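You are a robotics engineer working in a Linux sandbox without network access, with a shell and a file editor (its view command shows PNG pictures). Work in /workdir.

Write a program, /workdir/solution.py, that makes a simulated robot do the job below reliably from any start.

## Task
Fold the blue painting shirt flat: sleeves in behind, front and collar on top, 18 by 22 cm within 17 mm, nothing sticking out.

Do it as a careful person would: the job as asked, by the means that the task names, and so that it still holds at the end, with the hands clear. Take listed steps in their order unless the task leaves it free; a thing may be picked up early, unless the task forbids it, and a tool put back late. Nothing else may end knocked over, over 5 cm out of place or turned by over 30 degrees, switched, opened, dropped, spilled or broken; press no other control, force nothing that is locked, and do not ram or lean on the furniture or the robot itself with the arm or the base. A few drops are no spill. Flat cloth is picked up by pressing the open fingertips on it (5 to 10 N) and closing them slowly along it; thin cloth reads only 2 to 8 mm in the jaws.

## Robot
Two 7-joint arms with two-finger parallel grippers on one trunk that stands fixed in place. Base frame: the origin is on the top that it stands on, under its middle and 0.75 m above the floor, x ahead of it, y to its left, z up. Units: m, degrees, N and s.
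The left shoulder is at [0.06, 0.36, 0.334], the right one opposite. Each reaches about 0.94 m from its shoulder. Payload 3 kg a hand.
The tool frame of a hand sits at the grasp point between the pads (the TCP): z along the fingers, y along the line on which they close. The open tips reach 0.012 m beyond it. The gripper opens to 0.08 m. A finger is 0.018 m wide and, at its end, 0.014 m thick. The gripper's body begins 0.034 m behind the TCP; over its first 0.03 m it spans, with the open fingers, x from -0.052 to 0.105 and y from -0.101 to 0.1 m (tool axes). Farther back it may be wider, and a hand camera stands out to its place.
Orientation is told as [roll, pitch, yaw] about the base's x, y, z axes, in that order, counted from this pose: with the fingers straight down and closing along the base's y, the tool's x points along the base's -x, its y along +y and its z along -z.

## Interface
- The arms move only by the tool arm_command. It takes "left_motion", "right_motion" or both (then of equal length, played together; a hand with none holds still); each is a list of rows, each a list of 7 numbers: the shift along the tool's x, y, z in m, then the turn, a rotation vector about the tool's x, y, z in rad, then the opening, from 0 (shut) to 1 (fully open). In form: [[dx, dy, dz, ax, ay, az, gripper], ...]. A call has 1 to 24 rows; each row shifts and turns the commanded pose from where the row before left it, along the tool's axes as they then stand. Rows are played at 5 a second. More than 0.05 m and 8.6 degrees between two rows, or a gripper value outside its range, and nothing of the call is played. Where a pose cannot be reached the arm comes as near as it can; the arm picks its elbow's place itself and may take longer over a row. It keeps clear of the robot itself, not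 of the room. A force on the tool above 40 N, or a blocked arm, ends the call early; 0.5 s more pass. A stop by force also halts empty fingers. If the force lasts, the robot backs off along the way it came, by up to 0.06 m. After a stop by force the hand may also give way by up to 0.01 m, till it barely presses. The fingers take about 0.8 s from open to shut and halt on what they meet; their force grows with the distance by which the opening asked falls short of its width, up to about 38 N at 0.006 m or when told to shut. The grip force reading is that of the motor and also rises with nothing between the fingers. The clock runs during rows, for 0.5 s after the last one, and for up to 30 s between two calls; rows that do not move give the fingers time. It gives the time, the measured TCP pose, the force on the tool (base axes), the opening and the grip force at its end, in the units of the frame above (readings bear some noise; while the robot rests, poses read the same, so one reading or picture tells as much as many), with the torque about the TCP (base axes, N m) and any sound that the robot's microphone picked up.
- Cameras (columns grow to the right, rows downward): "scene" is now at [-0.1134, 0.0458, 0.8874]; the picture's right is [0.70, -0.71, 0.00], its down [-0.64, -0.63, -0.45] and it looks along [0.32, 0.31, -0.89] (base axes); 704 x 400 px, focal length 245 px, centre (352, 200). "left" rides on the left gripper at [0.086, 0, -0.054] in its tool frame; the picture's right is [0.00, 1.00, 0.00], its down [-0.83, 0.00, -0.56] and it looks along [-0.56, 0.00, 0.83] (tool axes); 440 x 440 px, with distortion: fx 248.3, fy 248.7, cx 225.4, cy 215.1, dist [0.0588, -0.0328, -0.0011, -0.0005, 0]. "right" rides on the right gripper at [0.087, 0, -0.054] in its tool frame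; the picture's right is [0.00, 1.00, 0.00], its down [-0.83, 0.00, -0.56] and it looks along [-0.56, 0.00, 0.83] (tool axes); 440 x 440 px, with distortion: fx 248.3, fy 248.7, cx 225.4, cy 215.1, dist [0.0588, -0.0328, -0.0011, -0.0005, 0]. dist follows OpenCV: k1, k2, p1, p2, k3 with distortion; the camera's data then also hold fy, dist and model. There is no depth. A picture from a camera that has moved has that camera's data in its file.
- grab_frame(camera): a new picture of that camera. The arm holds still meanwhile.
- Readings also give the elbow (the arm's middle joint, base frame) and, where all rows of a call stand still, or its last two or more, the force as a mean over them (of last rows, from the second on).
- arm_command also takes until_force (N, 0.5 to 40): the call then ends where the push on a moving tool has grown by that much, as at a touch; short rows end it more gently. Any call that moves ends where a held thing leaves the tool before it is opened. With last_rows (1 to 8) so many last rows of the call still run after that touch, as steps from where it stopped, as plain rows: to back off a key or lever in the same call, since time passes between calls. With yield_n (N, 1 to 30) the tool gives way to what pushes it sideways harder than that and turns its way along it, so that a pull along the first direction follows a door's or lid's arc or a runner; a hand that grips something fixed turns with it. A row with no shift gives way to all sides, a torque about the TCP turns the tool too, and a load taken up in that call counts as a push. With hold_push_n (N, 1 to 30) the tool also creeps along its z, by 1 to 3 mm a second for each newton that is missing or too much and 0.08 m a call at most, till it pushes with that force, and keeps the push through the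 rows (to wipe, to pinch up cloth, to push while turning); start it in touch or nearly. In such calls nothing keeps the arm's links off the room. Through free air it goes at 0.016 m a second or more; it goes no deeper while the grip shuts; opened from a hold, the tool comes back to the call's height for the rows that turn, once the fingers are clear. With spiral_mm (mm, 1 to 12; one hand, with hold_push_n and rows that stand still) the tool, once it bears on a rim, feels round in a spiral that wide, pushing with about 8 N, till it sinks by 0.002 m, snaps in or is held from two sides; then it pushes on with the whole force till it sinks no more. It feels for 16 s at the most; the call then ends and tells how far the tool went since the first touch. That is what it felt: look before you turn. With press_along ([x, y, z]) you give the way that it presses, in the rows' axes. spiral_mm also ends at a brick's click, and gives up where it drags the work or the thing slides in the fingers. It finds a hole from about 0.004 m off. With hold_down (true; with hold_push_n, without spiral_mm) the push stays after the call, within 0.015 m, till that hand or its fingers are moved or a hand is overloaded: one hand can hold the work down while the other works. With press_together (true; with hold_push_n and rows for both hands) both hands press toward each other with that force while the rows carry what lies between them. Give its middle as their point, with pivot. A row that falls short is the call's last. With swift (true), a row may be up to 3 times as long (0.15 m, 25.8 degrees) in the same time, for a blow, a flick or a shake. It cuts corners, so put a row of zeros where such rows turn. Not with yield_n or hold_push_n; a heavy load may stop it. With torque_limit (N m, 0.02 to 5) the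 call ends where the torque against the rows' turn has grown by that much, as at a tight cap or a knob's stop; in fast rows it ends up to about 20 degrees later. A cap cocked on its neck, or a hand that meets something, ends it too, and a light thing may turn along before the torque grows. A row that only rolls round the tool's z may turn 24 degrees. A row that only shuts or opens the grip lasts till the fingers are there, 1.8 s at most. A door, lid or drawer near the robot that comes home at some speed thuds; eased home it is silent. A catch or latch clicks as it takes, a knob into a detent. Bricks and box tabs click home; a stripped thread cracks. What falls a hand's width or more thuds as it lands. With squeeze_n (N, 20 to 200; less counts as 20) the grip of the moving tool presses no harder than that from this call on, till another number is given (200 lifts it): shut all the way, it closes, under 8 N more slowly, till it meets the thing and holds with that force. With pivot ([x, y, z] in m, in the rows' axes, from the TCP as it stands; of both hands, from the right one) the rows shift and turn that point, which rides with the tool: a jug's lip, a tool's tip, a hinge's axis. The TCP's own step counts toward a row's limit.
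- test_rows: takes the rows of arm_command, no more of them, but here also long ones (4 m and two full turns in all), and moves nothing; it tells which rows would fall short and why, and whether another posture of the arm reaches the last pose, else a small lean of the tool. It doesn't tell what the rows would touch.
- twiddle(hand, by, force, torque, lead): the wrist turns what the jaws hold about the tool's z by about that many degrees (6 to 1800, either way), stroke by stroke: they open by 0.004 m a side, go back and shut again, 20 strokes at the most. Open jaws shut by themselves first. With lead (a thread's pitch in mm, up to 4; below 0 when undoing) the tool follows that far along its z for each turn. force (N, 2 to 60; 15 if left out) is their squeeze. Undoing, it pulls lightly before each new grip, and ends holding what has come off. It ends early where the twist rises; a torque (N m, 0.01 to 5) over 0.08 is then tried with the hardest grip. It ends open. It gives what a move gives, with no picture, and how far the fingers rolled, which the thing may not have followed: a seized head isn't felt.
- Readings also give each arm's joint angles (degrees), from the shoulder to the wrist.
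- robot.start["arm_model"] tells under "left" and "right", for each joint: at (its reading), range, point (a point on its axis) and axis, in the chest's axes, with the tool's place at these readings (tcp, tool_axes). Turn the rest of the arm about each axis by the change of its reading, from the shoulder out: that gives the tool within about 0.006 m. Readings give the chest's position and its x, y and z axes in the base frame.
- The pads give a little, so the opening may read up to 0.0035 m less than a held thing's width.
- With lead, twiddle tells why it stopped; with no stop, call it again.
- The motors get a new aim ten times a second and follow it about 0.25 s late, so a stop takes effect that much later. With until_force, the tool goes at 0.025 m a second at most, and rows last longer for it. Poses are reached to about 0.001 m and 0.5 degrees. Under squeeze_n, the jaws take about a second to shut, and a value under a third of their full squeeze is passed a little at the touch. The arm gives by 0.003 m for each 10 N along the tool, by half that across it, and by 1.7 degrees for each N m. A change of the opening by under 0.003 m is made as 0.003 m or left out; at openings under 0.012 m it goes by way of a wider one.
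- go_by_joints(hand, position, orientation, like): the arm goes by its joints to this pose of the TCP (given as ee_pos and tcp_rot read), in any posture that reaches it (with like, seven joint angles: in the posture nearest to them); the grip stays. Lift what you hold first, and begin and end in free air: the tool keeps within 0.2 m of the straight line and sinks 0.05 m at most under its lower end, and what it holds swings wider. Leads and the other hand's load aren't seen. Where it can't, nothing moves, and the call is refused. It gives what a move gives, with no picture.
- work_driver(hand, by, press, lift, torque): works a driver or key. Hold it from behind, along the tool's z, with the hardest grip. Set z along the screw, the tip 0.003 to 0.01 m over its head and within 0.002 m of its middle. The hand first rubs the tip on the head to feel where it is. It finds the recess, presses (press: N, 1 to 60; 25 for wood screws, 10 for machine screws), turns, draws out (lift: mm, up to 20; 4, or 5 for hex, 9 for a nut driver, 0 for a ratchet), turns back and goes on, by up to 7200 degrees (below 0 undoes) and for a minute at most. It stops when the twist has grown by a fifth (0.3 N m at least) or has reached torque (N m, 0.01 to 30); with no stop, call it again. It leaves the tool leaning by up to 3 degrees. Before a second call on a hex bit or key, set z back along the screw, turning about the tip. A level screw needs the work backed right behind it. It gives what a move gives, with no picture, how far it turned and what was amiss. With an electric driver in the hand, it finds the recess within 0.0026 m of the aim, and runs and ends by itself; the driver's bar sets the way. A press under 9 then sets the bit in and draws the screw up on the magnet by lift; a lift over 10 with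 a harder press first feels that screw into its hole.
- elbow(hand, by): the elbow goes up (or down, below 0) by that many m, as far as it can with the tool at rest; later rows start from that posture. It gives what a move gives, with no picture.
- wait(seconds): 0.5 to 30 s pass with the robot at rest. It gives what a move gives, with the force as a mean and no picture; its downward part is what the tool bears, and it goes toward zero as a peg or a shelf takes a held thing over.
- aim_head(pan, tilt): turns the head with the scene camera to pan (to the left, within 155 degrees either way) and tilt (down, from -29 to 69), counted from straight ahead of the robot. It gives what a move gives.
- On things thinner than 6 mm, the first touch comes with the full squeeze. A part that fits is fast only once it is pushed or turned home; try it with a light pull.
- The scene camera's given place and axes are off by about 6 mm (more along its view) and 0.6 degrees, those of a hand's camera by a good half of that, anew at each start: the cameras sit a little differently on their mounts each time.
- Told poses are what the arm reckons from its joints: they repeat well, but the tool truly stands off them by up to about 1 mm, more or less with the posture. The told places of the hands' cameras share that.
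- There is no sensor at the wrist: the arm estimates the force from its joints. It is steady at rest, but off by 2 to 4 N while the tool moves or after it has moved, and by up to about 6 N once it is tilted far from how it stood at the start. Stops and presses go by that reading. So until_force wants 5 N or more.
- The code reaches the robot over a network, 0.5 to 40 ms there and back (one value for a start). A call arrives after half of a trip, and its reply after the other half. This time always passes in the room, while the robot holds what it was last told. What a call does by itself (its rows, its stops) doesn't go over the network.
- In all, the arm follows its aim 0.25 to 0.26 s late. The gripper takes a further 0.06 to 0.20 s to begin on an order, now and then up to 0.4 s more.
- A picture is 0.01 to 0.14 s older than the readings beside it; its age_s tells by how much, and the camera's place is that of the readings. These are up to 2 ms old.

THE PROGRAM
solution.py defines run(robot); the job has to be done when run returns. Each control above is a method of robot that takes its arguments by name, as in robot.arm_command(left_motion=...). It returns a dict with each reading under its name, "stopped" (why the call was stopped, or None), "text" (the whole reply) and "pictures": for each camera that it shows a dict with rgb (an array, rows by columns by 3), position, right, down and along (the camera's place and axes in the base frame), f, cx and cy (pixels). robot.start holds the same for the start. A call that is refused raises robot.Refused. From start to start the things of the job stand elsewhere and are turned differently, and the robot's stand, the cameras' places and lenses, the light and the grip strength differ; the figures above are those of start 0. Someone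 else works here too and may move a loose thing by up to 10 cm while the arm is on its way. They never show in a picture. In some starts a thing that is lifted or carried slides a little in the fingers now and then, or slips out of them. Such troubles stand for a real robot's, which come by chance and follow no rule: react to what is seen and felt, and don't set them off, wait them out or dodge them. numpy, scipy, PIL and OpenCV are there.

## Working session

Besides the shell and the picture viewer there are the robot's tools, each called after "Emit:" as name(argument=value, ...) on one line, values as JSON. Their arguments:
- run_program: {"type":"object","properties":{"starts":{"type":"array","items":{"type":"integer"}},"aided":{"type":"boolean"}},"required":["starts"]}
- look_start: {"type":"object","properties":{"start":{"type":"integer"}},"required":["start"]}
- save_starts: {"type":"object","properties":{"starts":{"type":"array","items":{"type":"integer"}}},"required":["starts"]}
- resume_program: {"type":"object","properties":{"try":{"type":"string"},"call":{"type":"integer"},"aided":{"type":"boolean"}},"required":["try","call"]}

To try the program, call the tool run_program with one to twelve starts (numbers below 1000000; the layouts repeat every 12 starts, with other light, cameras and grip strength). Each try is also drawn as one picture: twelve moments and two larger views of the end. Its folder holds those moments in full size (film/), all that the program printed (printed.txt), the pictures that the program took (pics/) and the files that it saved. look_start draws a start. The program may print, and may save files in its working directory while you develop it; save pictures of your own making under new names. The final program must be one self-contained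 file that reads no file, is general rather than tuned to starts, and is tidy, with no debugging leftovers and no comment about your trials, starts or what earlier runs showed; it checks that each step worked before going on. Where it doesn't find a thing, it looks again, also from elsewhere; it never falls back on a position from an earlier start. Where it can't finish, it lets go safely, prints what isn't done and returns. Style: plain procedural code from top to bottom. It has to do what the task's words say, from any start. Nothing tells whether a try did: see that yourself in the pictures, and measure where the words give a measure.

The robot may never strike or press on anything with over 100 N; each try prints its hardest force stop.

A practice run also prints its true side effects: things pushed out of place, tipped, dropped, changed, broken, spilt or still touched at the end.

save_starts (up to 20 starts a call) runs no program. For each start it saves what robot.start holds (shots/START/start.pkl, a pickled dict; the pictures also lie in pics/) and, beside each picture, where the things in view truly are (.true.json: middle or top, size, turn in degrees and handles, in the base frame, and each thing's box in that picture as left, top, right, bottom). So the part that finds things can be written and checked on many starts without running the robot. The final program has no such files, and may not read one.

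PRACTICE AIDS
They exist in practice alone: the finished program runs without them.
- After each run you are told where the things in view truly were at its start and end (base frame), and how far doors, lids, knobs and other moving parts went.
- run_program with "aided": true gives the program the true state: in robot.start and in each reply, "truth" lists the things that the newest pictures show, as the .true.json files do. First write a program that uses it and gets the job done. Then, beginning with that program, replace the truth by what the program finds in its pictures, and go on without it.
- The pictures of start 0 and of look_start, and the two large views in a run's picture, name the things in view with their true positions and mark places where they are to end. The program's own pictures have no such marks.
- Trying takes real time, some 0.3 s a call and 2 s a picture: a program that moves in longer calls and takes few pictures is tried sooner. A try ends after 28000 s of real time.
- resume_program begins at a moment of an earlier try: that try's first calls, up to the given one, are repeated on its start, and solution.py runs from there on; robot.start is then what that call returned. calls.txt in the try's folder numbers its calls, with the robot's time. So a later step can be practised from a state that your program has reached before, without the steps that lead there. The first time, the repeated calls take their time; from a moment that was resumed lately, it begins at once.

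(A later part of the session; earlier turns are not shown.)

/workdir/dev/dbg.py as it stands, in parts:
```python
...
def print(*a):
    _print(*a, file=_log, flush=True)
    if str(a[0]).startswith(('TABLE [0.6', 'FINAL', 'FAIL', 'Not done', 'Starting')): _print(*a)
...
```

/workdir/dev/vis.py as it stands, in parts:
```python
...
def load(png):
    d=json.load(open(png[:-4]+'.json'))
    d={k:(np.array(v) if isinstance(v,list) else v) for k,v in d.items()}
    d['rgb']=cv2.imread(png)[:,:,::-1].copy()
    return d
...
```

```bash
cd /workdir; cat dev/sh.py; echo -----; cat dev/tv.py; echo ----; cat dev/e2.py; ls runs/019_start0 runs/019_start0/pics; cat runs/019_start0/log.txt | cut -c1-260
```

```text
import sys,glob; sys.path.insert(0,'/workdir/dev')
from vis import *
import os
run=sys.argv[1]; pat=sys.argv[2] if len(sys.argv)>2 else ''; cols=int(sys.argv[3]) if len(sys.argv)>3 else 4; sc=float(sys.argv[4]) if len(sys.argv)>4 else 1
skip=int(sys.argv[5]) if len(sys.argv)>5 else 0
ims=[]
for d in sorted(glob.glob(f'/workdir/runs/{run}*')):
  fs=[f for f in sorted(glob.glob(d+'/pics/*.png')) if not os.path.basename(f).startswith('000_') and (not pat or any(p in os.path.basename(f) for p in pat.split(',')))]
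  for f in fs[skip:]:
    b=os.path.basename(f)
    im=cv2.imread(f)
    if 'scene' in b: im=im[:,132:572].copy()
    else: im=im[::-1,::-1].copy()
    im=cv2.resize(im,None,fx=sc,fy=sc,interpolation=cv2.INTER_AREA if sc<1 else cv2.INTER_CUBIC)
    cv2.putText(im,d.split('start')[-1]+' '+b[:-4],(4,14),0,0.45,(0,0,255),1)
    ims.append(im)
sheet(ims,cols,'/workdir/pics/m0.png'); print(len(ims))
-----
"""tv.py res z out  run:pic ... -> rectified table views"""
import sys,glob,re; sys.path.insert(0,'/workdir/dev')
from vis import *
def table_of(d):
    l=[x for x in open(d+'/log.txt') if x.startswith('TABLE')][-1]
    v=[float(x) for x in re.findall(r'-?\d+\.\d+(?:e-?\d+)?',l)]
    return np.array(v[:2]),v[2]
def tview(d,png,u0=0.0,u1=0.66,v0=-0.08,v1=0.48,res=0.001,z=0.003):
    c,h=table_of(d); h=np.radians(h); U=np.array([np.cos(h),np.sin(h)]); V=np.array([-np.sin(h),np.cos(h)])
    vs=np.arange(v0,v1,res); us=np.arange(u1,u0,-res)
    VV,UU=np.meshgrid(vs,us,indexing='ij')
    P=c+UU[...,None]*U+VV[...,None]*V
    pic=load(png); uv=project(pic,np.dstack([P,np.full(UU.shape,z)])).astype(np.float32)
    im=cv2.remap(pic['rgb'],uv[...,0],uv[...,1],cv2.INTER_CUBIC)[:,:,::-1].copy()
    for u in np.arange(0,0.7,0.1):
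        for v in np.arange(0,0.5,0.1):
            cv2.drawMarker(im,(int(round((u1-u)/res)),int(round((v-v0)/res))),(0,0,255),cv2.MARKER_CROSS,6,1)
    cv2.putText(im,d.split('/')[-1]+' '+png.split('/')[-1][:-4],(4,14),0,0.45,(0,0,255),1)
    return im
if __name__=='__main__':
    run=sys.argv[1]; pat=sys.argv[2]; sel=eval('lambda f: f['+sys.argv[3]+']'); cols=int(sys.argv[4]); res=float(sys.argv[5])
    box=[float(x) for x in sys.argv[6].split(',')] if len(sys.argv)>6 else [0,0.66,-0.08,0.48]
    ims=[]
    for r in run.split(','):
      for d in sorted(glob.glob(f'/workdir/runs/{r}*')):
        fs=[f for f in sorted(glob.glob(d+'/pics/*.png')) if any(p in f.split('/')[-1] for p in pat.split(',')) and not f.split('/')[-1].startswith('000_')]
        for f in sel(fs): ims.append(tview(d,f,*box,res=res))
    sheet(ims,cols,'/workdir/pics/m1.png'); print(len(ims))
----
def run(robot):
    begin(robot)
    find_table()
    def tryit(name, poses):
        rows = rows_through({h: [p] for h, p in poses.items()}, 0.047, 0)
        for f in range(0, len(next(iter(rows.values()))), 24): command({h: r[f:f+24] for h, r in rows.items()})
        t = [l for l in state['reading']['text'].split('\n') if 'out of reach' in l]
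        print('RESULT', name, round(shortfall({h: [p] for h, p in poses.items()}), 4), [x[50:150] for x in t])
    for leans in ((0, 0), (-12, 0), (-12, -12)):
        for h, p in pair((0.52, 0.13), 0.15, 0.2, -90, leans).items(): go_to(h, p)
        for span in (0.15, 0.14, 0.13, 0.12, 0.11):
            tryit((leans, 0.52, span), pair((0.52, 0.13), 0.09, span, -90, leans))
        for u, z in ((0.3, 0.2), (0.115, 0.05)):
            for span in (0.15, 0.135, 0.12):
                tryit((leans, u, span), pair((u, 0.13), z, span, -90, leans))
        tryit('out', pair((0.25, 0.15), 0.2, 0.3, -90))
    go_to("right", pose_at((0.11, 0.27), 0.15, 0))
    move({"right": [pose_at((0.11, 0.27), 0.03, 0)]})
    for heading, lean, roll in ((-160, 0, 0), (-160, 0, 12), (115, 25, 0), (135, 25, 0), (90, 25, 0)):
        go_to("left", pose_at((0.42, 0.2), 0.15, heading, 0.03, lean, roll))
        for v in (0.31, 0.33, 0.35, 0.37):
            tryit((heading, lean, roll, v), {"left": pose_at((0.43, v), 0.085, heading, 0.03, lean, roll)})
        move({"left": [pose_at((0.42, 0.15), 0.15, heading, 0.03, lean, roll)]})
runs/019_start0:
calls.txt
film
film.png
log.txt
pics
printed.txt
solution.py

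runs/019_start0/pics:
000_left.json
000_left.png
000_right.json
000_right.png
000_scene.json
000_scene.png
003_scene.json
003_scene.png
005_left.json
005_left.png
007_left.json
007_left.png
011_left.json
011_left.png
023_right.json
023_right.png
028_right.json
028_right.png
038_scene.json
038_scene.png
049_left.json
049_left.png
072_left.json
072_left.png
092_left.json
092_left.png
110_left.json
110_left.png
TABLE [0.0, 0.0] 180.0
  2.7/  1 n=10  | l -0.370 -0.359 0.420 -30 F[ 1  0 -1] w80.1 g0 J3=-4 | r -0.300 0.320 0.450 45 F[ 1  0 -1] w80.1 g0 J3=-6 
      truth scene [[-0.301, -0.196, 0.003], [-0.298, -0.134, 0.002], [-0.225, -0.143, 0.001], [-0.416, -0.12, 0.002], [-0.302, -0.083, 0.002]] 0.22 0.065
TABLE [0.7311773950596777, -0.10182257442274409] 134.038294480066
  7.0/  4 swing left [0.27, 0.019, 0.357, 90.062, 33.8, 0.0, 0.08] [7.9, 7.1, 13.2, 107.3, 29.0, 82.4, 57.1]  
      truth left [[0.513, 0.102, 0.003], [0.471, 0.147, 0.002], [0.528, 0.194, 0.001], [0.379, 0.072, 0.002], [0.431, 0.18, 0.002]] 0.22 0.065
TABLE [0.7409058113720829, -0.10249063249466867] 135.29230999437445
  9.0/  5 swing left [0.34, 0.029, 0.387, 89.908, 33.9, 0.2, 0.08] [47.3, -5.3, -27.9, 117.1, 27.9, 84.2, 58.0]  
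      truth left [[0.523, 0.097, 0.003], [0.481, 0.144, 0.002], [0.539, 0.188, 0.001], [0.387, 0.07, 0.002], [0.442, 0.177, 0.002]] 0.22 0.065
 14.9/ 10 swing left [0.394, 0.067, 0.15, -152.592, 0.0, 0.1, 0.08] [52.6, -1.3, -19.3, 152.1, -0.7, 29.1, -163.5]  
 15.9/ 11 n=2  | l 0.394 0.066 0.100 -153 F[ 0  0 -1] w23.6 g0 J3=-17 
      truth left [[0.523, 0.097, 0.003], [0.481, 0.144, 0.002], [0.539, 0.188, 0.001], [0.387, 0.07, 0.002], [0.442, 0.177, 0.002]] 0.22 0.065
 16.9/ 13 n=2  | l 0.397 0.066 0.034 -152 F[0 0 0] w23.6 g0 J3=-9 
 18.6/ 21 n=5 until_force | l 0.397 0.066 0.015 -153 F[ 0 -1  3] w23.6 g0 J3=-6 stopped in row 5 (left hand): the force on the tool changed by as much as was asked; the commanded p
 26.1/ 53 n=8 hold_push_n | l 0.397 0.065 0.015 -153 F[ 0 -1  7] w2.6 g6 J3=-6 
 28.9/ 73 n=11  | l 0.398 0.149 0.446 -153 F[ 0 -1 -1] w2.6 g6 J3=-8 
 32.7/ 90 swing left [0.15, 0.19, 0.56, -20.192, 0.0, 0.1, 0.0] [50.2, 34.2, -4.7, 34.2, 2.7, 111.6, -17.5]  
 37.0/114 n=18  | l 0.541 0.021 0.110 -20 F[-1  0  1] w2.4 g5 J3=-13 
 38.1/119 n=3  | r 0.220 0.465 0.450 90 F[1 0 1] w80.1 g0 J3=0 
 41.6/139 swing right [0.22, 0.099, 0.207, 90.008, 34.2, 0.0, 0.08] [39.2, 32.7, -1.0, 88.5, -3.5, 92.8, -6.2]  
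      truth right [[0.298, 0.099, 0.009], [0.227, 0.247, 0.002], [0.135, 0.13, 0.001], [0.548, 0.013, 0.095], [0.329, 0.053, 0.002]] 0.45 0.107
 44.5/158 swing right [0.22, 0.134, 0.15, 183.908, 0.0, -0.3, 0.08] [21.6, 14.2, 14.5, 130.7, -5.9, 35.4, -98.6]  
 46.0/168 n=2  | r 0.126 0.134 0.150 184 F[0 1 1] w23.8 g0 J3=12 
 46.9/174 n=2  | r 0.127 0.134 0.100 184 F[0 1 2] w23.8 g0 J3=9 
      truth right [[0.298, 0.099, 0.009], [0.227, 0.247, 0.002], [0.135, 0.13, 0.001], [0.548, 0.013, 0.095], [0.329, 0.053, 0.002]] 0.45 0.107
 47.9/182 n=2  | r 0.131 0.129 0.034 184 F[0 0 0] w23.8 g0 J3=8 
 49.7/192 n=5 until_force | r 0.130 0.128 0.015 184 F[ 1 -1  1] w24.0 g0 J3=7 stopped in row 5 (right hand): the force on the tool changed by as much as was asked; the commanded 
 56.8/236 n=8 hold_push_n | r 0.130 0.128 0.015 184 F[ 0 -2  6] w3.2 g6 J3=7 
 60.5/257 n=15  | l 0.490 0.060 0.520 -45 F[-1  2 -2] w2.4 g5 J3=-11 | r 0.196 0.359 0.516 135 F[ 0 -1 -1] w2.7 g5 J3=9 
 62.0/264 n=6 until_force | l 0.503 0.048 0.520 -45 F[ 0  0 -2] w2.4 g6 J3=-12 | r 0.183 0.370 0.518 135 F[0 0 2] w2.7 g4 J3=8 stopped in row 3 (left hand): the force on the tool changed by as much as was asked; the commanded p
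 63.2/269 n=3  | l 0.498 0.052 0.520 -45 F[0 2 0] w2.4 g5 J3=-12 | r 0.188 0.367 0.519 134 F[ 0 -1  0] w2.7 g4 J3=8 
      truth scene [[0.432, 0.115, 0.163], [0.23, 0.324, 0.182], [0.186, 0.369, 0.502], [0.498, 0.044, 0.503], [0.311, 0.18, 0.382]] 0.22 0.514
span 0.44190032812841407 0.110841 0.003653 [0.446 0.373]
 66.2/283 n=12  | l 0.546 0.051 0.423 -0 F[0 0 2] w2.4 g5 J3=-3 | r 0.106 0.050 0.422 180 F[-1 -2  0] w2.7 g5 J3=17 
 69.8/301 n=15  | l 0.477 0.209 0.070 0 F[-2  1  0] w2.4 g5 J3=13 | r 0.135 0.210 0.070 180 F[ 0 -1  2] w2.7 g5 J3=9 
 71.7/310 n=4  | l 0.477 0.209 0.139 0 F[-2  0 -1] w30.4 g0 J3=14 | r 0.135 0.210 0.140 180 F[0 0 1] w29.8 g0 J3=14 
 72.8/311 n=3  | r 0.220 0.209 0.151 180 F[ 0  0 -1] w29.8 g0 J3=19 
 75.5/313 swing right [0.22, 0.465, 0.451, 89.808, 0.1, 0.0, 0.03] [22.3, -64.6, 0.2, 149.9, 0.1, 94.7, -22.7]  
 77.0/315 n=2  | r 0.160 0.464 0.449 90 F[0 0 0] w80.1 g0 J3=-6 
 77.9/315 n=2  | l 0.477 0.209 0.151 0 F[-1  1  0] w30.4 g0 J3=14 
 79.8/317 swing left [0.34, 0.029, 0.387, 90.208, 34.0, 0.3, 0.03] [44.6, -5.2, -25.4, 117.1, 28.2, 84.3, 58.0]  
      truth left [[0.447, 0.087, 0.007], [0.163, 0.097, 0.005], [0.108, 0.237, 0.011], [0.532, 0.222, 0.012], [0.311, 0.152, 0.006]] 0.41 0.056
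hem {'left': array([0.4518, 0.0838]), 'right': array([0.1522, 0.0938])} 0.29976684272947846
 82.4/319 swing left [0.438, 0.089, 0.149, -1.892, 0.1, -0.2, 0.03] [7.5, -9.1, 29.7, 160.2, 9.9, 28.2, -18.4]  
 83.6/320 n=3  | r 0.220 0.465 0.449 90 F[-1 -1 -1] w80.1 g0 J3=0 
 86.6/322 swing right [0.22, 0.098, 0.15, 178.108, -0.1, 0.0, 0.08] [35.2, 18.6, 1.7, 123.1, -0.7, 38.3, -96.0]  
 88.1/322 n=2  | r 0.167 0.099 0.150 178 F[0 0 0] w32.5 g0 J3=1 
 89.2/324 n=3  | l 0.439 0.090 0.028 -2 F[-2  1  1] w30.4 g0 J3=11 | r 0.166 0.099 0.028 178 F[1 0 0] w32.5 g0 J3=1 
 90.7/331 n=4 until_force | l 0.437 0.089 0.015 -2 F[0 1 3] w30.4 g0 J3=9 | r 0.167 0.098 0.015 178 F[-1  0  2] w32.5 g0 J3=1 stopped in row 4 (right hand): the force on the tool changed by as much as was asked; the commanded 
 98.5/372 n=8 hold_push_n | l 0.437 0.089 0.014 -2 F[-2  0  6] w3.2 g7 J3=9 | r 0.166 0.098 0.015 178 F[ 0 -1  7] w3.1 g10 J3=1 
103.6/393 n=23  | l 0.358 0.050 0.467 -90 F[ 0  0 -1] w2.9 g6 J3=6 | r 0.360 0.333 0.468 90 F[0 1 1] w2.9 g9 J3=22 
104.6 elbows [[25.6, -18.0, 5.8, 117.9, 1.3, 80.1, -104.0], [34.4, -31.6, 14.6, 126.2, 8.0, 99.8, 0.9]]
108.8/415 n=18  | l 0.115 0.046 0.034 -90 F[ 0 -1  0] w2.9 g6 J3=6 | r 0.114 0.335 0.033 90 F[0 1 1] w2.9 g9 J3=4 
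110.5/421 n=4  | l 0.116 0.046 0.103 -90 F[ 0 -1  0] w29.9 g0 J3=7 | r 0.114 0.335 0.103 90 F[-1  1  1] w29.9 g0 J3=6 
111.8/422 n=4  | r 0.220 0.335 0.150 90 F[-1  0  0] w29.9 g0 J3=13 
114.3/423 swing right [0.22, 0.465, 0.45, 89.708, 0.0, 0.1, 0.03] [22.3, -64.7, 0.1, 150.1, 0.1, 94.6, -22.6]  
115.7/424 n=2  | r 0.160 0.465 0.450 90 F[-2  1  0] w80.1 g0 J3=-6 
117.8/425 n=4  | l 0.219 0.046 0.151 -90 F[0 1 0] w29.9 g0 J3=8 
122.9/427 swing left [0.34, 0.029, 0.387, 89.908, 33.9, -0.1, 0.03] [44.6, -5.6, -25.3, 117.5, 28.2, 83.9, 57.8]  
      truth left [[0.097, 0.025, 0.011], [0.102, 0.332, 0.011], [0.389, 0.373, 0.003], [0.418, 0.033, 0.001], [0.517, 0.189, 0.002]] 0.95 0.031
LYING {'origin': [0.0924, 0.0218], 'heading': 1.1612, 'width': 0.3225, 'taper': 0.94, 'length': 0.4389, 'area': 0.1444, 'print': 0.0}
spots {'left': array([ 0.36986205, -0.00485245]), 'right': array([0.018     , 0.00362866])}
125.7/430 swing left [0.462, 0.025, 0.15, 1.208, -0.1, 0.0, 0.03] [-3.4, -10.6, 30.8, 161.6, 11.6, 27.9, -26.8]  
126.8/431 n=3  | r 0.220 0.465 0.450 90 F[0 1 2] w80.1 g0 J3=0 
130.2/433 swing right [0.22, 0.025, 0.15, 1.408, 0.1, 0.0, 0.08] [40.1, 28.9, -2.4, 106.3, 1.8, 44.9, 80.1]  
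131.3/434 n=3  | r 0.110 0.028 0.150 1 F[ 0  0 -1] w31.5 g0 J3=-4 
132.4/435 n=3  | l 0.462 0.024 0.030 1 F[ 0 -1  0] w33.0 g0 J3=13 | r 0.110 0.025 0.031 1 F[-1 -2 -1] w31.5 g0 J3=-3 
134.2/445 n=5 until_force | l 0.463 0.024 0.015 1 F[-1  1  4] w30.9 g0 J3=8 | r 0.110 0.025 0.015 1 F[ 0 -1  0] w31.5 g0 J3=-3 stopped in row 5 (right hand): the force on the tool changed by as much as was asked; the commanded 
141.3/482 n=8 hold_push_n | l 0.462 0.024 0.014 1 F[0 1 7] w3.7 g14 J3=7 | r 0.110 0.025 0.015 1 F[-1  1  7] w2.6 g15 J3=-4 
143.1/504 n=5  | l 0.471 -0.035 0.022 -0 F[-1  0  1] w3.7 g14 J3=12 | r 0.118 -0.025 0.020 0 F[-1  0  1] w2.4 g15 J3=-3 
145.2/523 n=8  | l 0.469 0.085 0.028 -0 F[-1  0  2] w3.6 g13 J3=11 | r 0.118 0.076 0.028 0 F[-1  1  1] w2.4 g15 J3=-4 
147.2/532 n=4  | l 0.470 0.085 0.098 -0 F[ 0  1 -1] w29.6 g0 J3=44 | r 0.118 0.077 0.098 0 F[1 0 0] w30.4 g0 J3=-4 
148.5/534 n=4  | r 0.220 0.077 0.150 0 F[0 0 1] w30.4 g0 J3=-3 
151.7/536 swing right [0.22, 0.465, 0.45, 89.708, 0.0, -0.3, 0.03] [22.4, -64.8, 0.2, 150.1, 0.0, 94.5, -22.4]  
153.1/538 n=2  | r 0.160 0.465 0.449 90 F[-1  1 -1] w79.6 g0 J3=-7 
154.2/538 n=3  | l 0.469 0.085 0.150 -0 F[0 1 0] w29.6 g0 J3=40 
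156.9/540 swing left [0.34, 0.028, 0.387, 90.008, 33.9, 0.1, 0.03] [46.1, -5.4, -26.8, 117.3, 28.1, 84.0, 57.9]  
      truth left [[0.107, 0.079, 0.017], [0.111, 0.271, 0.011], [0.411, 0.35, 0.004], [0.452, 0.016, 0.006], [0.524, 0.124, 0.002]] 0.75 0.026
LYING {'origin': [0.097, 0.0283], 'heading': 0.4939, 'width': 0.2557, 'taper': 1.1906, 'length': 0.4393, 'area': 0.1147, 'print': 0.0}
spots {'left': array([0.36026168, 0.28      ]), 'right': array([0.018     , 0.24950779])}
162.3/544 swing left [0.455, 0.311, 0.15, -159.692, 0.1, 0.1, 0.03] [71.5, -6.2, -2.5, 158.3, -0.6, 27.8, -134.9]  
163.4/545 n=3  | r 0.220 0.465 0.449 90 F[-1  0  0] w79.6 g0 J3=0 
166.4/547 swing right [0.22, 0.278, 0.15, 0.508, 0.1, -0.1, 0.08] [21.8, -5.7, 11.8, 157.5, 2.7, 28.3, 75.3]  
168.1/548 n=3  | r 0.112 0.278 0.150 1 F[-1  0  0] w32.1 g0 J3=4 
169.2/550 n=3  | l 0.455 0.312 0.030 -160 F[1 1 1] w32.6 g0 J3=-0 | r 0.113 0.277 0.030 0 F[-1  0  0] w32.1 g0 J3=2 
170.7/557 n=4 until_force | l 0.455 0.311 0.015 -159 F[0 0 2] w30.6 g1 J3=-1 | r 0.113 0.278 0.015 1 F[1 0 3] w32.1 g0 J3=2 stopped in row 4 (left hand): the force on the tool changed by as much as was asked; the commanded p
178.7/591 n=8 hold_push_n | l 0.454 0.311 0.014 -159 F[1 1 7] w3.4 g4 J3=-0 | r 0.112 0.277 0.015 1 F[ 0 -1  7] w3.1 g14 J3=2 
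181.8/606 n=13  | l 0.457 0.128 0.028 -159 F[-1  0  1] w2.4 g38 J3=-2 | r 0.113 0.156 0.025 1 F[1 0 0] w3.1 g15 J3=2 
183.3/613 n=4  | l 0.457 0.127 0.098 -159 F[ 0 -1  0] w30.3 g0 J3=-9 | r 0.114 0.156 0.095 1 F[ 0 -2  0] w30.1 g0 J3=3 
184.6/615 n=4  | r 0.220 0.156 0.150 1 F[ 1 -1  0] w30.1 g0 J3=7 
187.8/617 swing right [0.22, 0.465, 0.45, 89.708, -0.1, 0.1, 0.03] [22.3, -64.7, 0.1, 150.1, 0.2, 94.5, -22.7]  
189.2/618 n=2  | r 0.160 0.464 0.451 90 F[-1  1  1] w79.7 g0 J3=-6 
190.4/619 n=3  | l 0.457 0.128 0.150 -159 F[0 0 1] w30.3 g0 J3=-9 
196.2/623 swing left [0.34, 0.028, 0.387, 90.208, 33.8, 0.0, 0.03] [43.1, -5.3, -23.9, 117.3, 28.3, 84.0, 57.9]  
      truth left [[0.103, 0.093, 0.016], [0.113, 0.152, 0.013], [0.428, 0.166, 0.011], [0.449, 0.024, 0.006], [0.522, 0.132, 0.002]] 0.51 0.032
LYING {'origin': [0.0907, 0.0399], 'heading': -0.6095, 'width': 0.1775, 'taper': 0.6095, 'length': 0.4418, 'area': 0.0755, 'print': 0.0}
spots {'left': array([0.41792762, 0.03010589]), 'right': array([0.42172524, 0.15019258])}
201.3/628 swing left [0.509, 0.066, 0.15, -90.792, -0.1, 0.0, 0.03] [-1.5, -22.6, 38.3, 170.5, 28.1, 30.7, -125.6]  
202.4/630 n=3  | r 0.221 0.464 0.450 90 F[ 1 -1  2] w79.7 g0 J3=1 
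204.8/632 n=11  | r 0.456 0.242 0.214 90 F[-1  0  1] w79.7 g0 J3=42 
205.5/632 n=3  | r 0.456 0.242 0.214 90 F[-1  0  1] w79.7 g0 J3=42 
SWING FAILED right [5.14037350e-01 1.85594202e-01 1.50000000e-01 8.93904731e+01
 0.00000000e+00 0.00000000e+00 4.00000000e-02] [22.1, -64.5, 0.6, 149.9, 0.1, 94.7, -22.7] clock: 205.5
left_ee_pos: [0.3333, 0.209, 0.1499]
left_tcp_rot: [-0.1, -0.2, -135.4]
left_wrist_force: [0.2, -1.1, 0.9]
left_moment: [0.28, -0.19, -0.09]
left_grip_width: 0.0303
left_grip_force: 0.1
left_joint angles: [-1.5, -22.6, 38.3, 170.5, 28.1, 30.7, -125.6]
left_elbow: [-0.0, 0.307, 0.6509]
right_ee_pos: [0.2471, 0.0462, 0.214]
right_tcp_rot: [0.2, -0.1, 44.8]
right_wrist_force: [-1.0, 0.0, 0.8]
right_moment: [-0.14, -0.08, -0.12]
right_grip_width: 0.0797
right_grip_force: 0.0
right_joint angles: [24.2, -8.9, 41.6, 145.8, 9.2, 41.1, 13.7]
right_elbow: [0.049, -0.3048, 0.6561]
right hand out of reach, approached as far as the arm can: row 1 (row 1: the arm would meet the other arm; short by 0.034 m and 0.0 degrees)
right joints allow a turn about the tool's z of: [0.0, -60.0]
chest position: [0.0, 0.0001, 0.3341]
chest axes: [[1.0, 0.0, 0.0], [0.0, 1.0, 0.0], [0.0, 0.0, 1.0]]
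head pan, tilt: [0.0, 58.1]
Traceback (most recent call last):
  File "solution.py", line 157, in swing
    state["reading"] = state["robot"].go_by_joints(
                       ~~~~~~~~~~~~~~~~~~~~~~~~~~~^
Refused: it found no way there; nothing moved

During handling of the above exception, another exception occurred:

Traceback (most recent call last):
  File "solution.py", line 720, in run
    _run(robot)
    ~~~~^^^^^^^
  File "solution.py", line 713, in run
    fold_in_half(lying_lengthwise(survey()))
    ~~~~~~~~~~~~^^^^^^^^^^^^^^^^^^^^^^^^^^^^
  File "solution.py", line 632, in fold_in_half
    take_pair({hand: pose_at(place_on(shirt, *spots[hand]), 0.018, shirt["heading"] + turn, 0.04)
    ~~~~~~~~~^^^^^^^^^^^^^^^^^^^^^^^^^^^^^^^^^^^^^^^^^^^^^^^^^^^^^^^^^^^^^^^^^^^^^^^^^^^^^^^^^^^^
  File "solution.py", line 575, in take_pair
    go_to(hand, poses[hand])
    ~~~~~^^^^^^^^^^^^^^^^^^^
  File "solution.py", line 176, in go_to
    swing(hand, in_free_air(over))
    ~~~~~^^^^^^^^^^^^^^^^^^^^^^^^^
  File "solution.py", line 682, in swing
    _swing(hand, pose)
    ~~~~~~^^^^^^^^^^^^
  File "solution.py", line 161, in swing
    move({hand: [changed(pose, opening=state["opening"][hand])]})
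    ~~~~^^^^^^^^^^^^^^^^^^^^^^^^^^^^^^^^^^^^^^^^^^^^^^^^^^^^^^^^^
  File "solution.py", line 144, in move
    require(shortfall(ends) < 0.02, "a hand fell short of its aim")
    ~~~~~~~^^^^^^^^^^^^^^^^^^^^^^^^^^^^^^^^^^^^^^^^^^^^^^^^^^^^^^^^
  File "solution.py", line 35, in require
    raise RuntimeError(complaint)
RuntimeError: a hand fell short of its aim

FAIL RuntimeError('a hand fell short of its aim') ['fold_in_half', 'take_pair', 'go_to', 'swing', 'swing', 'move', 'require']
```

```bash
cd /workdir; ls shots shots/0; cat shots/0/pics/000_scene.true.json; python -c "
import pickle
d=pickle.load(open('shots/0/start.pkl','rb'))
import json
print(d.keys())
print(d['arm_model'])
"
```

```text
shots:
0
1
10
11
12
13
14
15
16
17
18
19
2
3
4
5
6
7
8
9

shots/0:
pics
start.pkl
{"time_s": 0.0, "things": [{"name": "blue painting shirt", "centre": [0.295, 0.14, 0.022], "corners": [[0.423, 0.129, 0.005], [0.336, 0.244, 0.015], [0.211, 0.186, 0.016], [0.268, 0.033, 0.011]], "top_z": 0.065, "own_corners": [[0.301, 0.196, 0.003], [0.298, 0.134, 0.002], [0.225, 0.143, 0.001], [0.416, 0.12, 0.002]], "lies_open": 0.22, "neck": [0.302, 0.083, 0.002], "box": [383, 195, 438, 246]}]}dict_keys(['stopped', 'text', 'clock', 'left_ee_pos', 'left_tcp_rot', 'left_wrist_force', 'left_moment', 'left_grip_width', 'left_grip_force', 'left_joint angles', 'left_elbow', 'right_ee_pos', 'right_tcp_rot', 'right_wrist_force', 'right_moment', 'right_grip_width', 'right_grip_force', 'right_joint angles', 'right_elbow', 'chest position', 'chest axes', 'head pan, tilt', 'pictures', 'arm_model'])
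{'left': {'at': [0.21, -25.58, 0.86, 148.84, 0.62, 56.78, 0.93], 'range': [[-164.0, 164.0], [-99.0, 99.0], [-164.0, 164.0], [6.0, 174.0], [-164.0, 164.0], [-33.0, 179.0], [-209.0, 119.0]], 'point': [[0.06, 0.36, 0.0], [0.06, 0.36, 0.0], [-0.0765, 0.3605, 0.2851], [-0.0021, 0.359, 0.3207], [0.3643, 0.3536, 0.1791], [0.3643, 0.3536, 0.1791], [0.4522, 0.3524, 0.072]], 'axis': [[0.0, 0.0, -1.0], [0.0037, 1.0, 0.0], [0.4318, -0.0016, -0.902], [0.0172, 0.9998, 0.0064], [-0.8361, 0.0108, 0.5484], [0.0112, 0.9999, -0.0026], [0.0007, 0.0026, 1.0]], 'slides': [False, False, False, False, False, False, False], 'tcp': [0.4521, 0.3521, -0.028], 'tool_axes': [[-1.0, -0.0049, 0.0007], [-0.0049, 1.0, -0.0026], [-0.0007, -0.0026, -1.0]]}, 'right': {'at': [21.54, 14.74, 6.49, 101.91, -1.84, 63.46, 28.62], 'range': [[-164.0, 164.0], [-99.0, 99.0], [-164.0, 164.0], [6.0, 174.0], [-164.0, 164.0], [-33.0, 179.0], [-209.0, 119.0]], 'point': [[0.06, -0.36, 0.0], [0.06, -0.36, 0.0], [0.1348, -0.3305, 0.3056], [0.2051, -0.2927, 0.2848], [0.5402, -0.1127, 0.1869], [0.5402, -0.1127, 0.1869], [0.6174, -0.0706, 0.0799]], 'axis': [[0.0, 0.0, 1.0], [-0.3672, 0.9302, 0.0], [0.2366, 0.0934, 0.9671], [-0.4664, 0.8841, 0.0287], [0.7851, 0.4288, -0.4469], [-0.4793, 0.8776, 0.0], [0.0, -0.0001, -1.0]], 'slides': [False, False, False, False, False, False, False], 'tcp': [0.6174, -0.0706, -0.0201], 'tool_axes': [[-1.0, -0.0004, 0.0], [-0.0004, 1.0, -0.0001], [0.0, -0.0001, -1.0]]}}
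```

```bash
cd /workdir; python dev/tv.py 019 left -3: 6 0.0018 0.04,0.6,-0.06,0.46; cat dev/vis.py
```

```text
24
import numpy as np, cv2, json, pickle
def load(png):
    d=json.load(open(png[:-4]+'.json'))
    d={k:(np.array(v) if isinstance(v,list) else v) for k,v in d.items()}
    d['rgb']=cv2.imread(png)[:,:,::-1].copy()
    return d
def project(pic,P):
    P=np.asarray(P,float); d=P-pic['position']
    z=d@pic['along']; zz=np.maximum(z,1e-3); x=d@pic['right']/zz; y=d@pic['down']/zz
    if 'dist' in pic:
        k1,k2,p1,p2,k3=pic['dist']; r2=np.minimum(x*x+y*y,2.2); s=1+k1*r2+k2*r2*r2+k3*r2**3
        x,y=x*s+2*p1*x*y+p2*(r2+2*x*x), y*s+p1*(r2+2*y*y)+2*p2*x*y
    uv=np.stack([pic['cx']+pic['f']*x,pic['cy']+pic.get('fy',pic['f'])*y],-1)
    uv[z<1e-3]=-1e4
    return uv
def top(pic,x0=-0.2,x1=0.8,y0=-0.5,y1=0.5,res=0.002,z=0.0,grid=True):
    xs=np.arange(x1,x0,-res); ys=np.arange(y1,y0,-res)
    X,Y=np.meshgrid(xs,ys,indexing='ij')
    uv=project(pic,np.stack([X,Y,np.full_like(X,z)],-1)).astype(np.float32)
    im=cv2.remap(pic['rgb'],uv[...,0],uv[...,1],cv2.INTER_CUBIC)[:,:,::-1].copy()
    if grid:
        for x in np.arange(np.ceil(x0*10),x1*10)/10:
            for y in np.arange(np.ceil(y0*10),y1*10)/10:
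                cv2.drawMarker(im,(int(round((y1-y)/res)),int(round((x1-x)/res))),(0,0,255),cv2.MARKER_CROSS,10 if abs(x)+abs(y)<1e-6 else 4,1)
    return im
def sheet(ims,cols,path=None):
    h=max(i.shape[0] for i in ims); w=max(i.shape[1] for i in ims)
    rows=(len(ims)+cols-1)//cols
    out=np.zeros((rows*h,cols*w,3),np.uint8)
    for k,i in enumerate(ims): out[k//cols*h:k//cols*h+i.shape[0],k%cols*w:k%cols*w+i.shape[1]]=i
    if path: cv2.imwrite(path,out)
    return out
```

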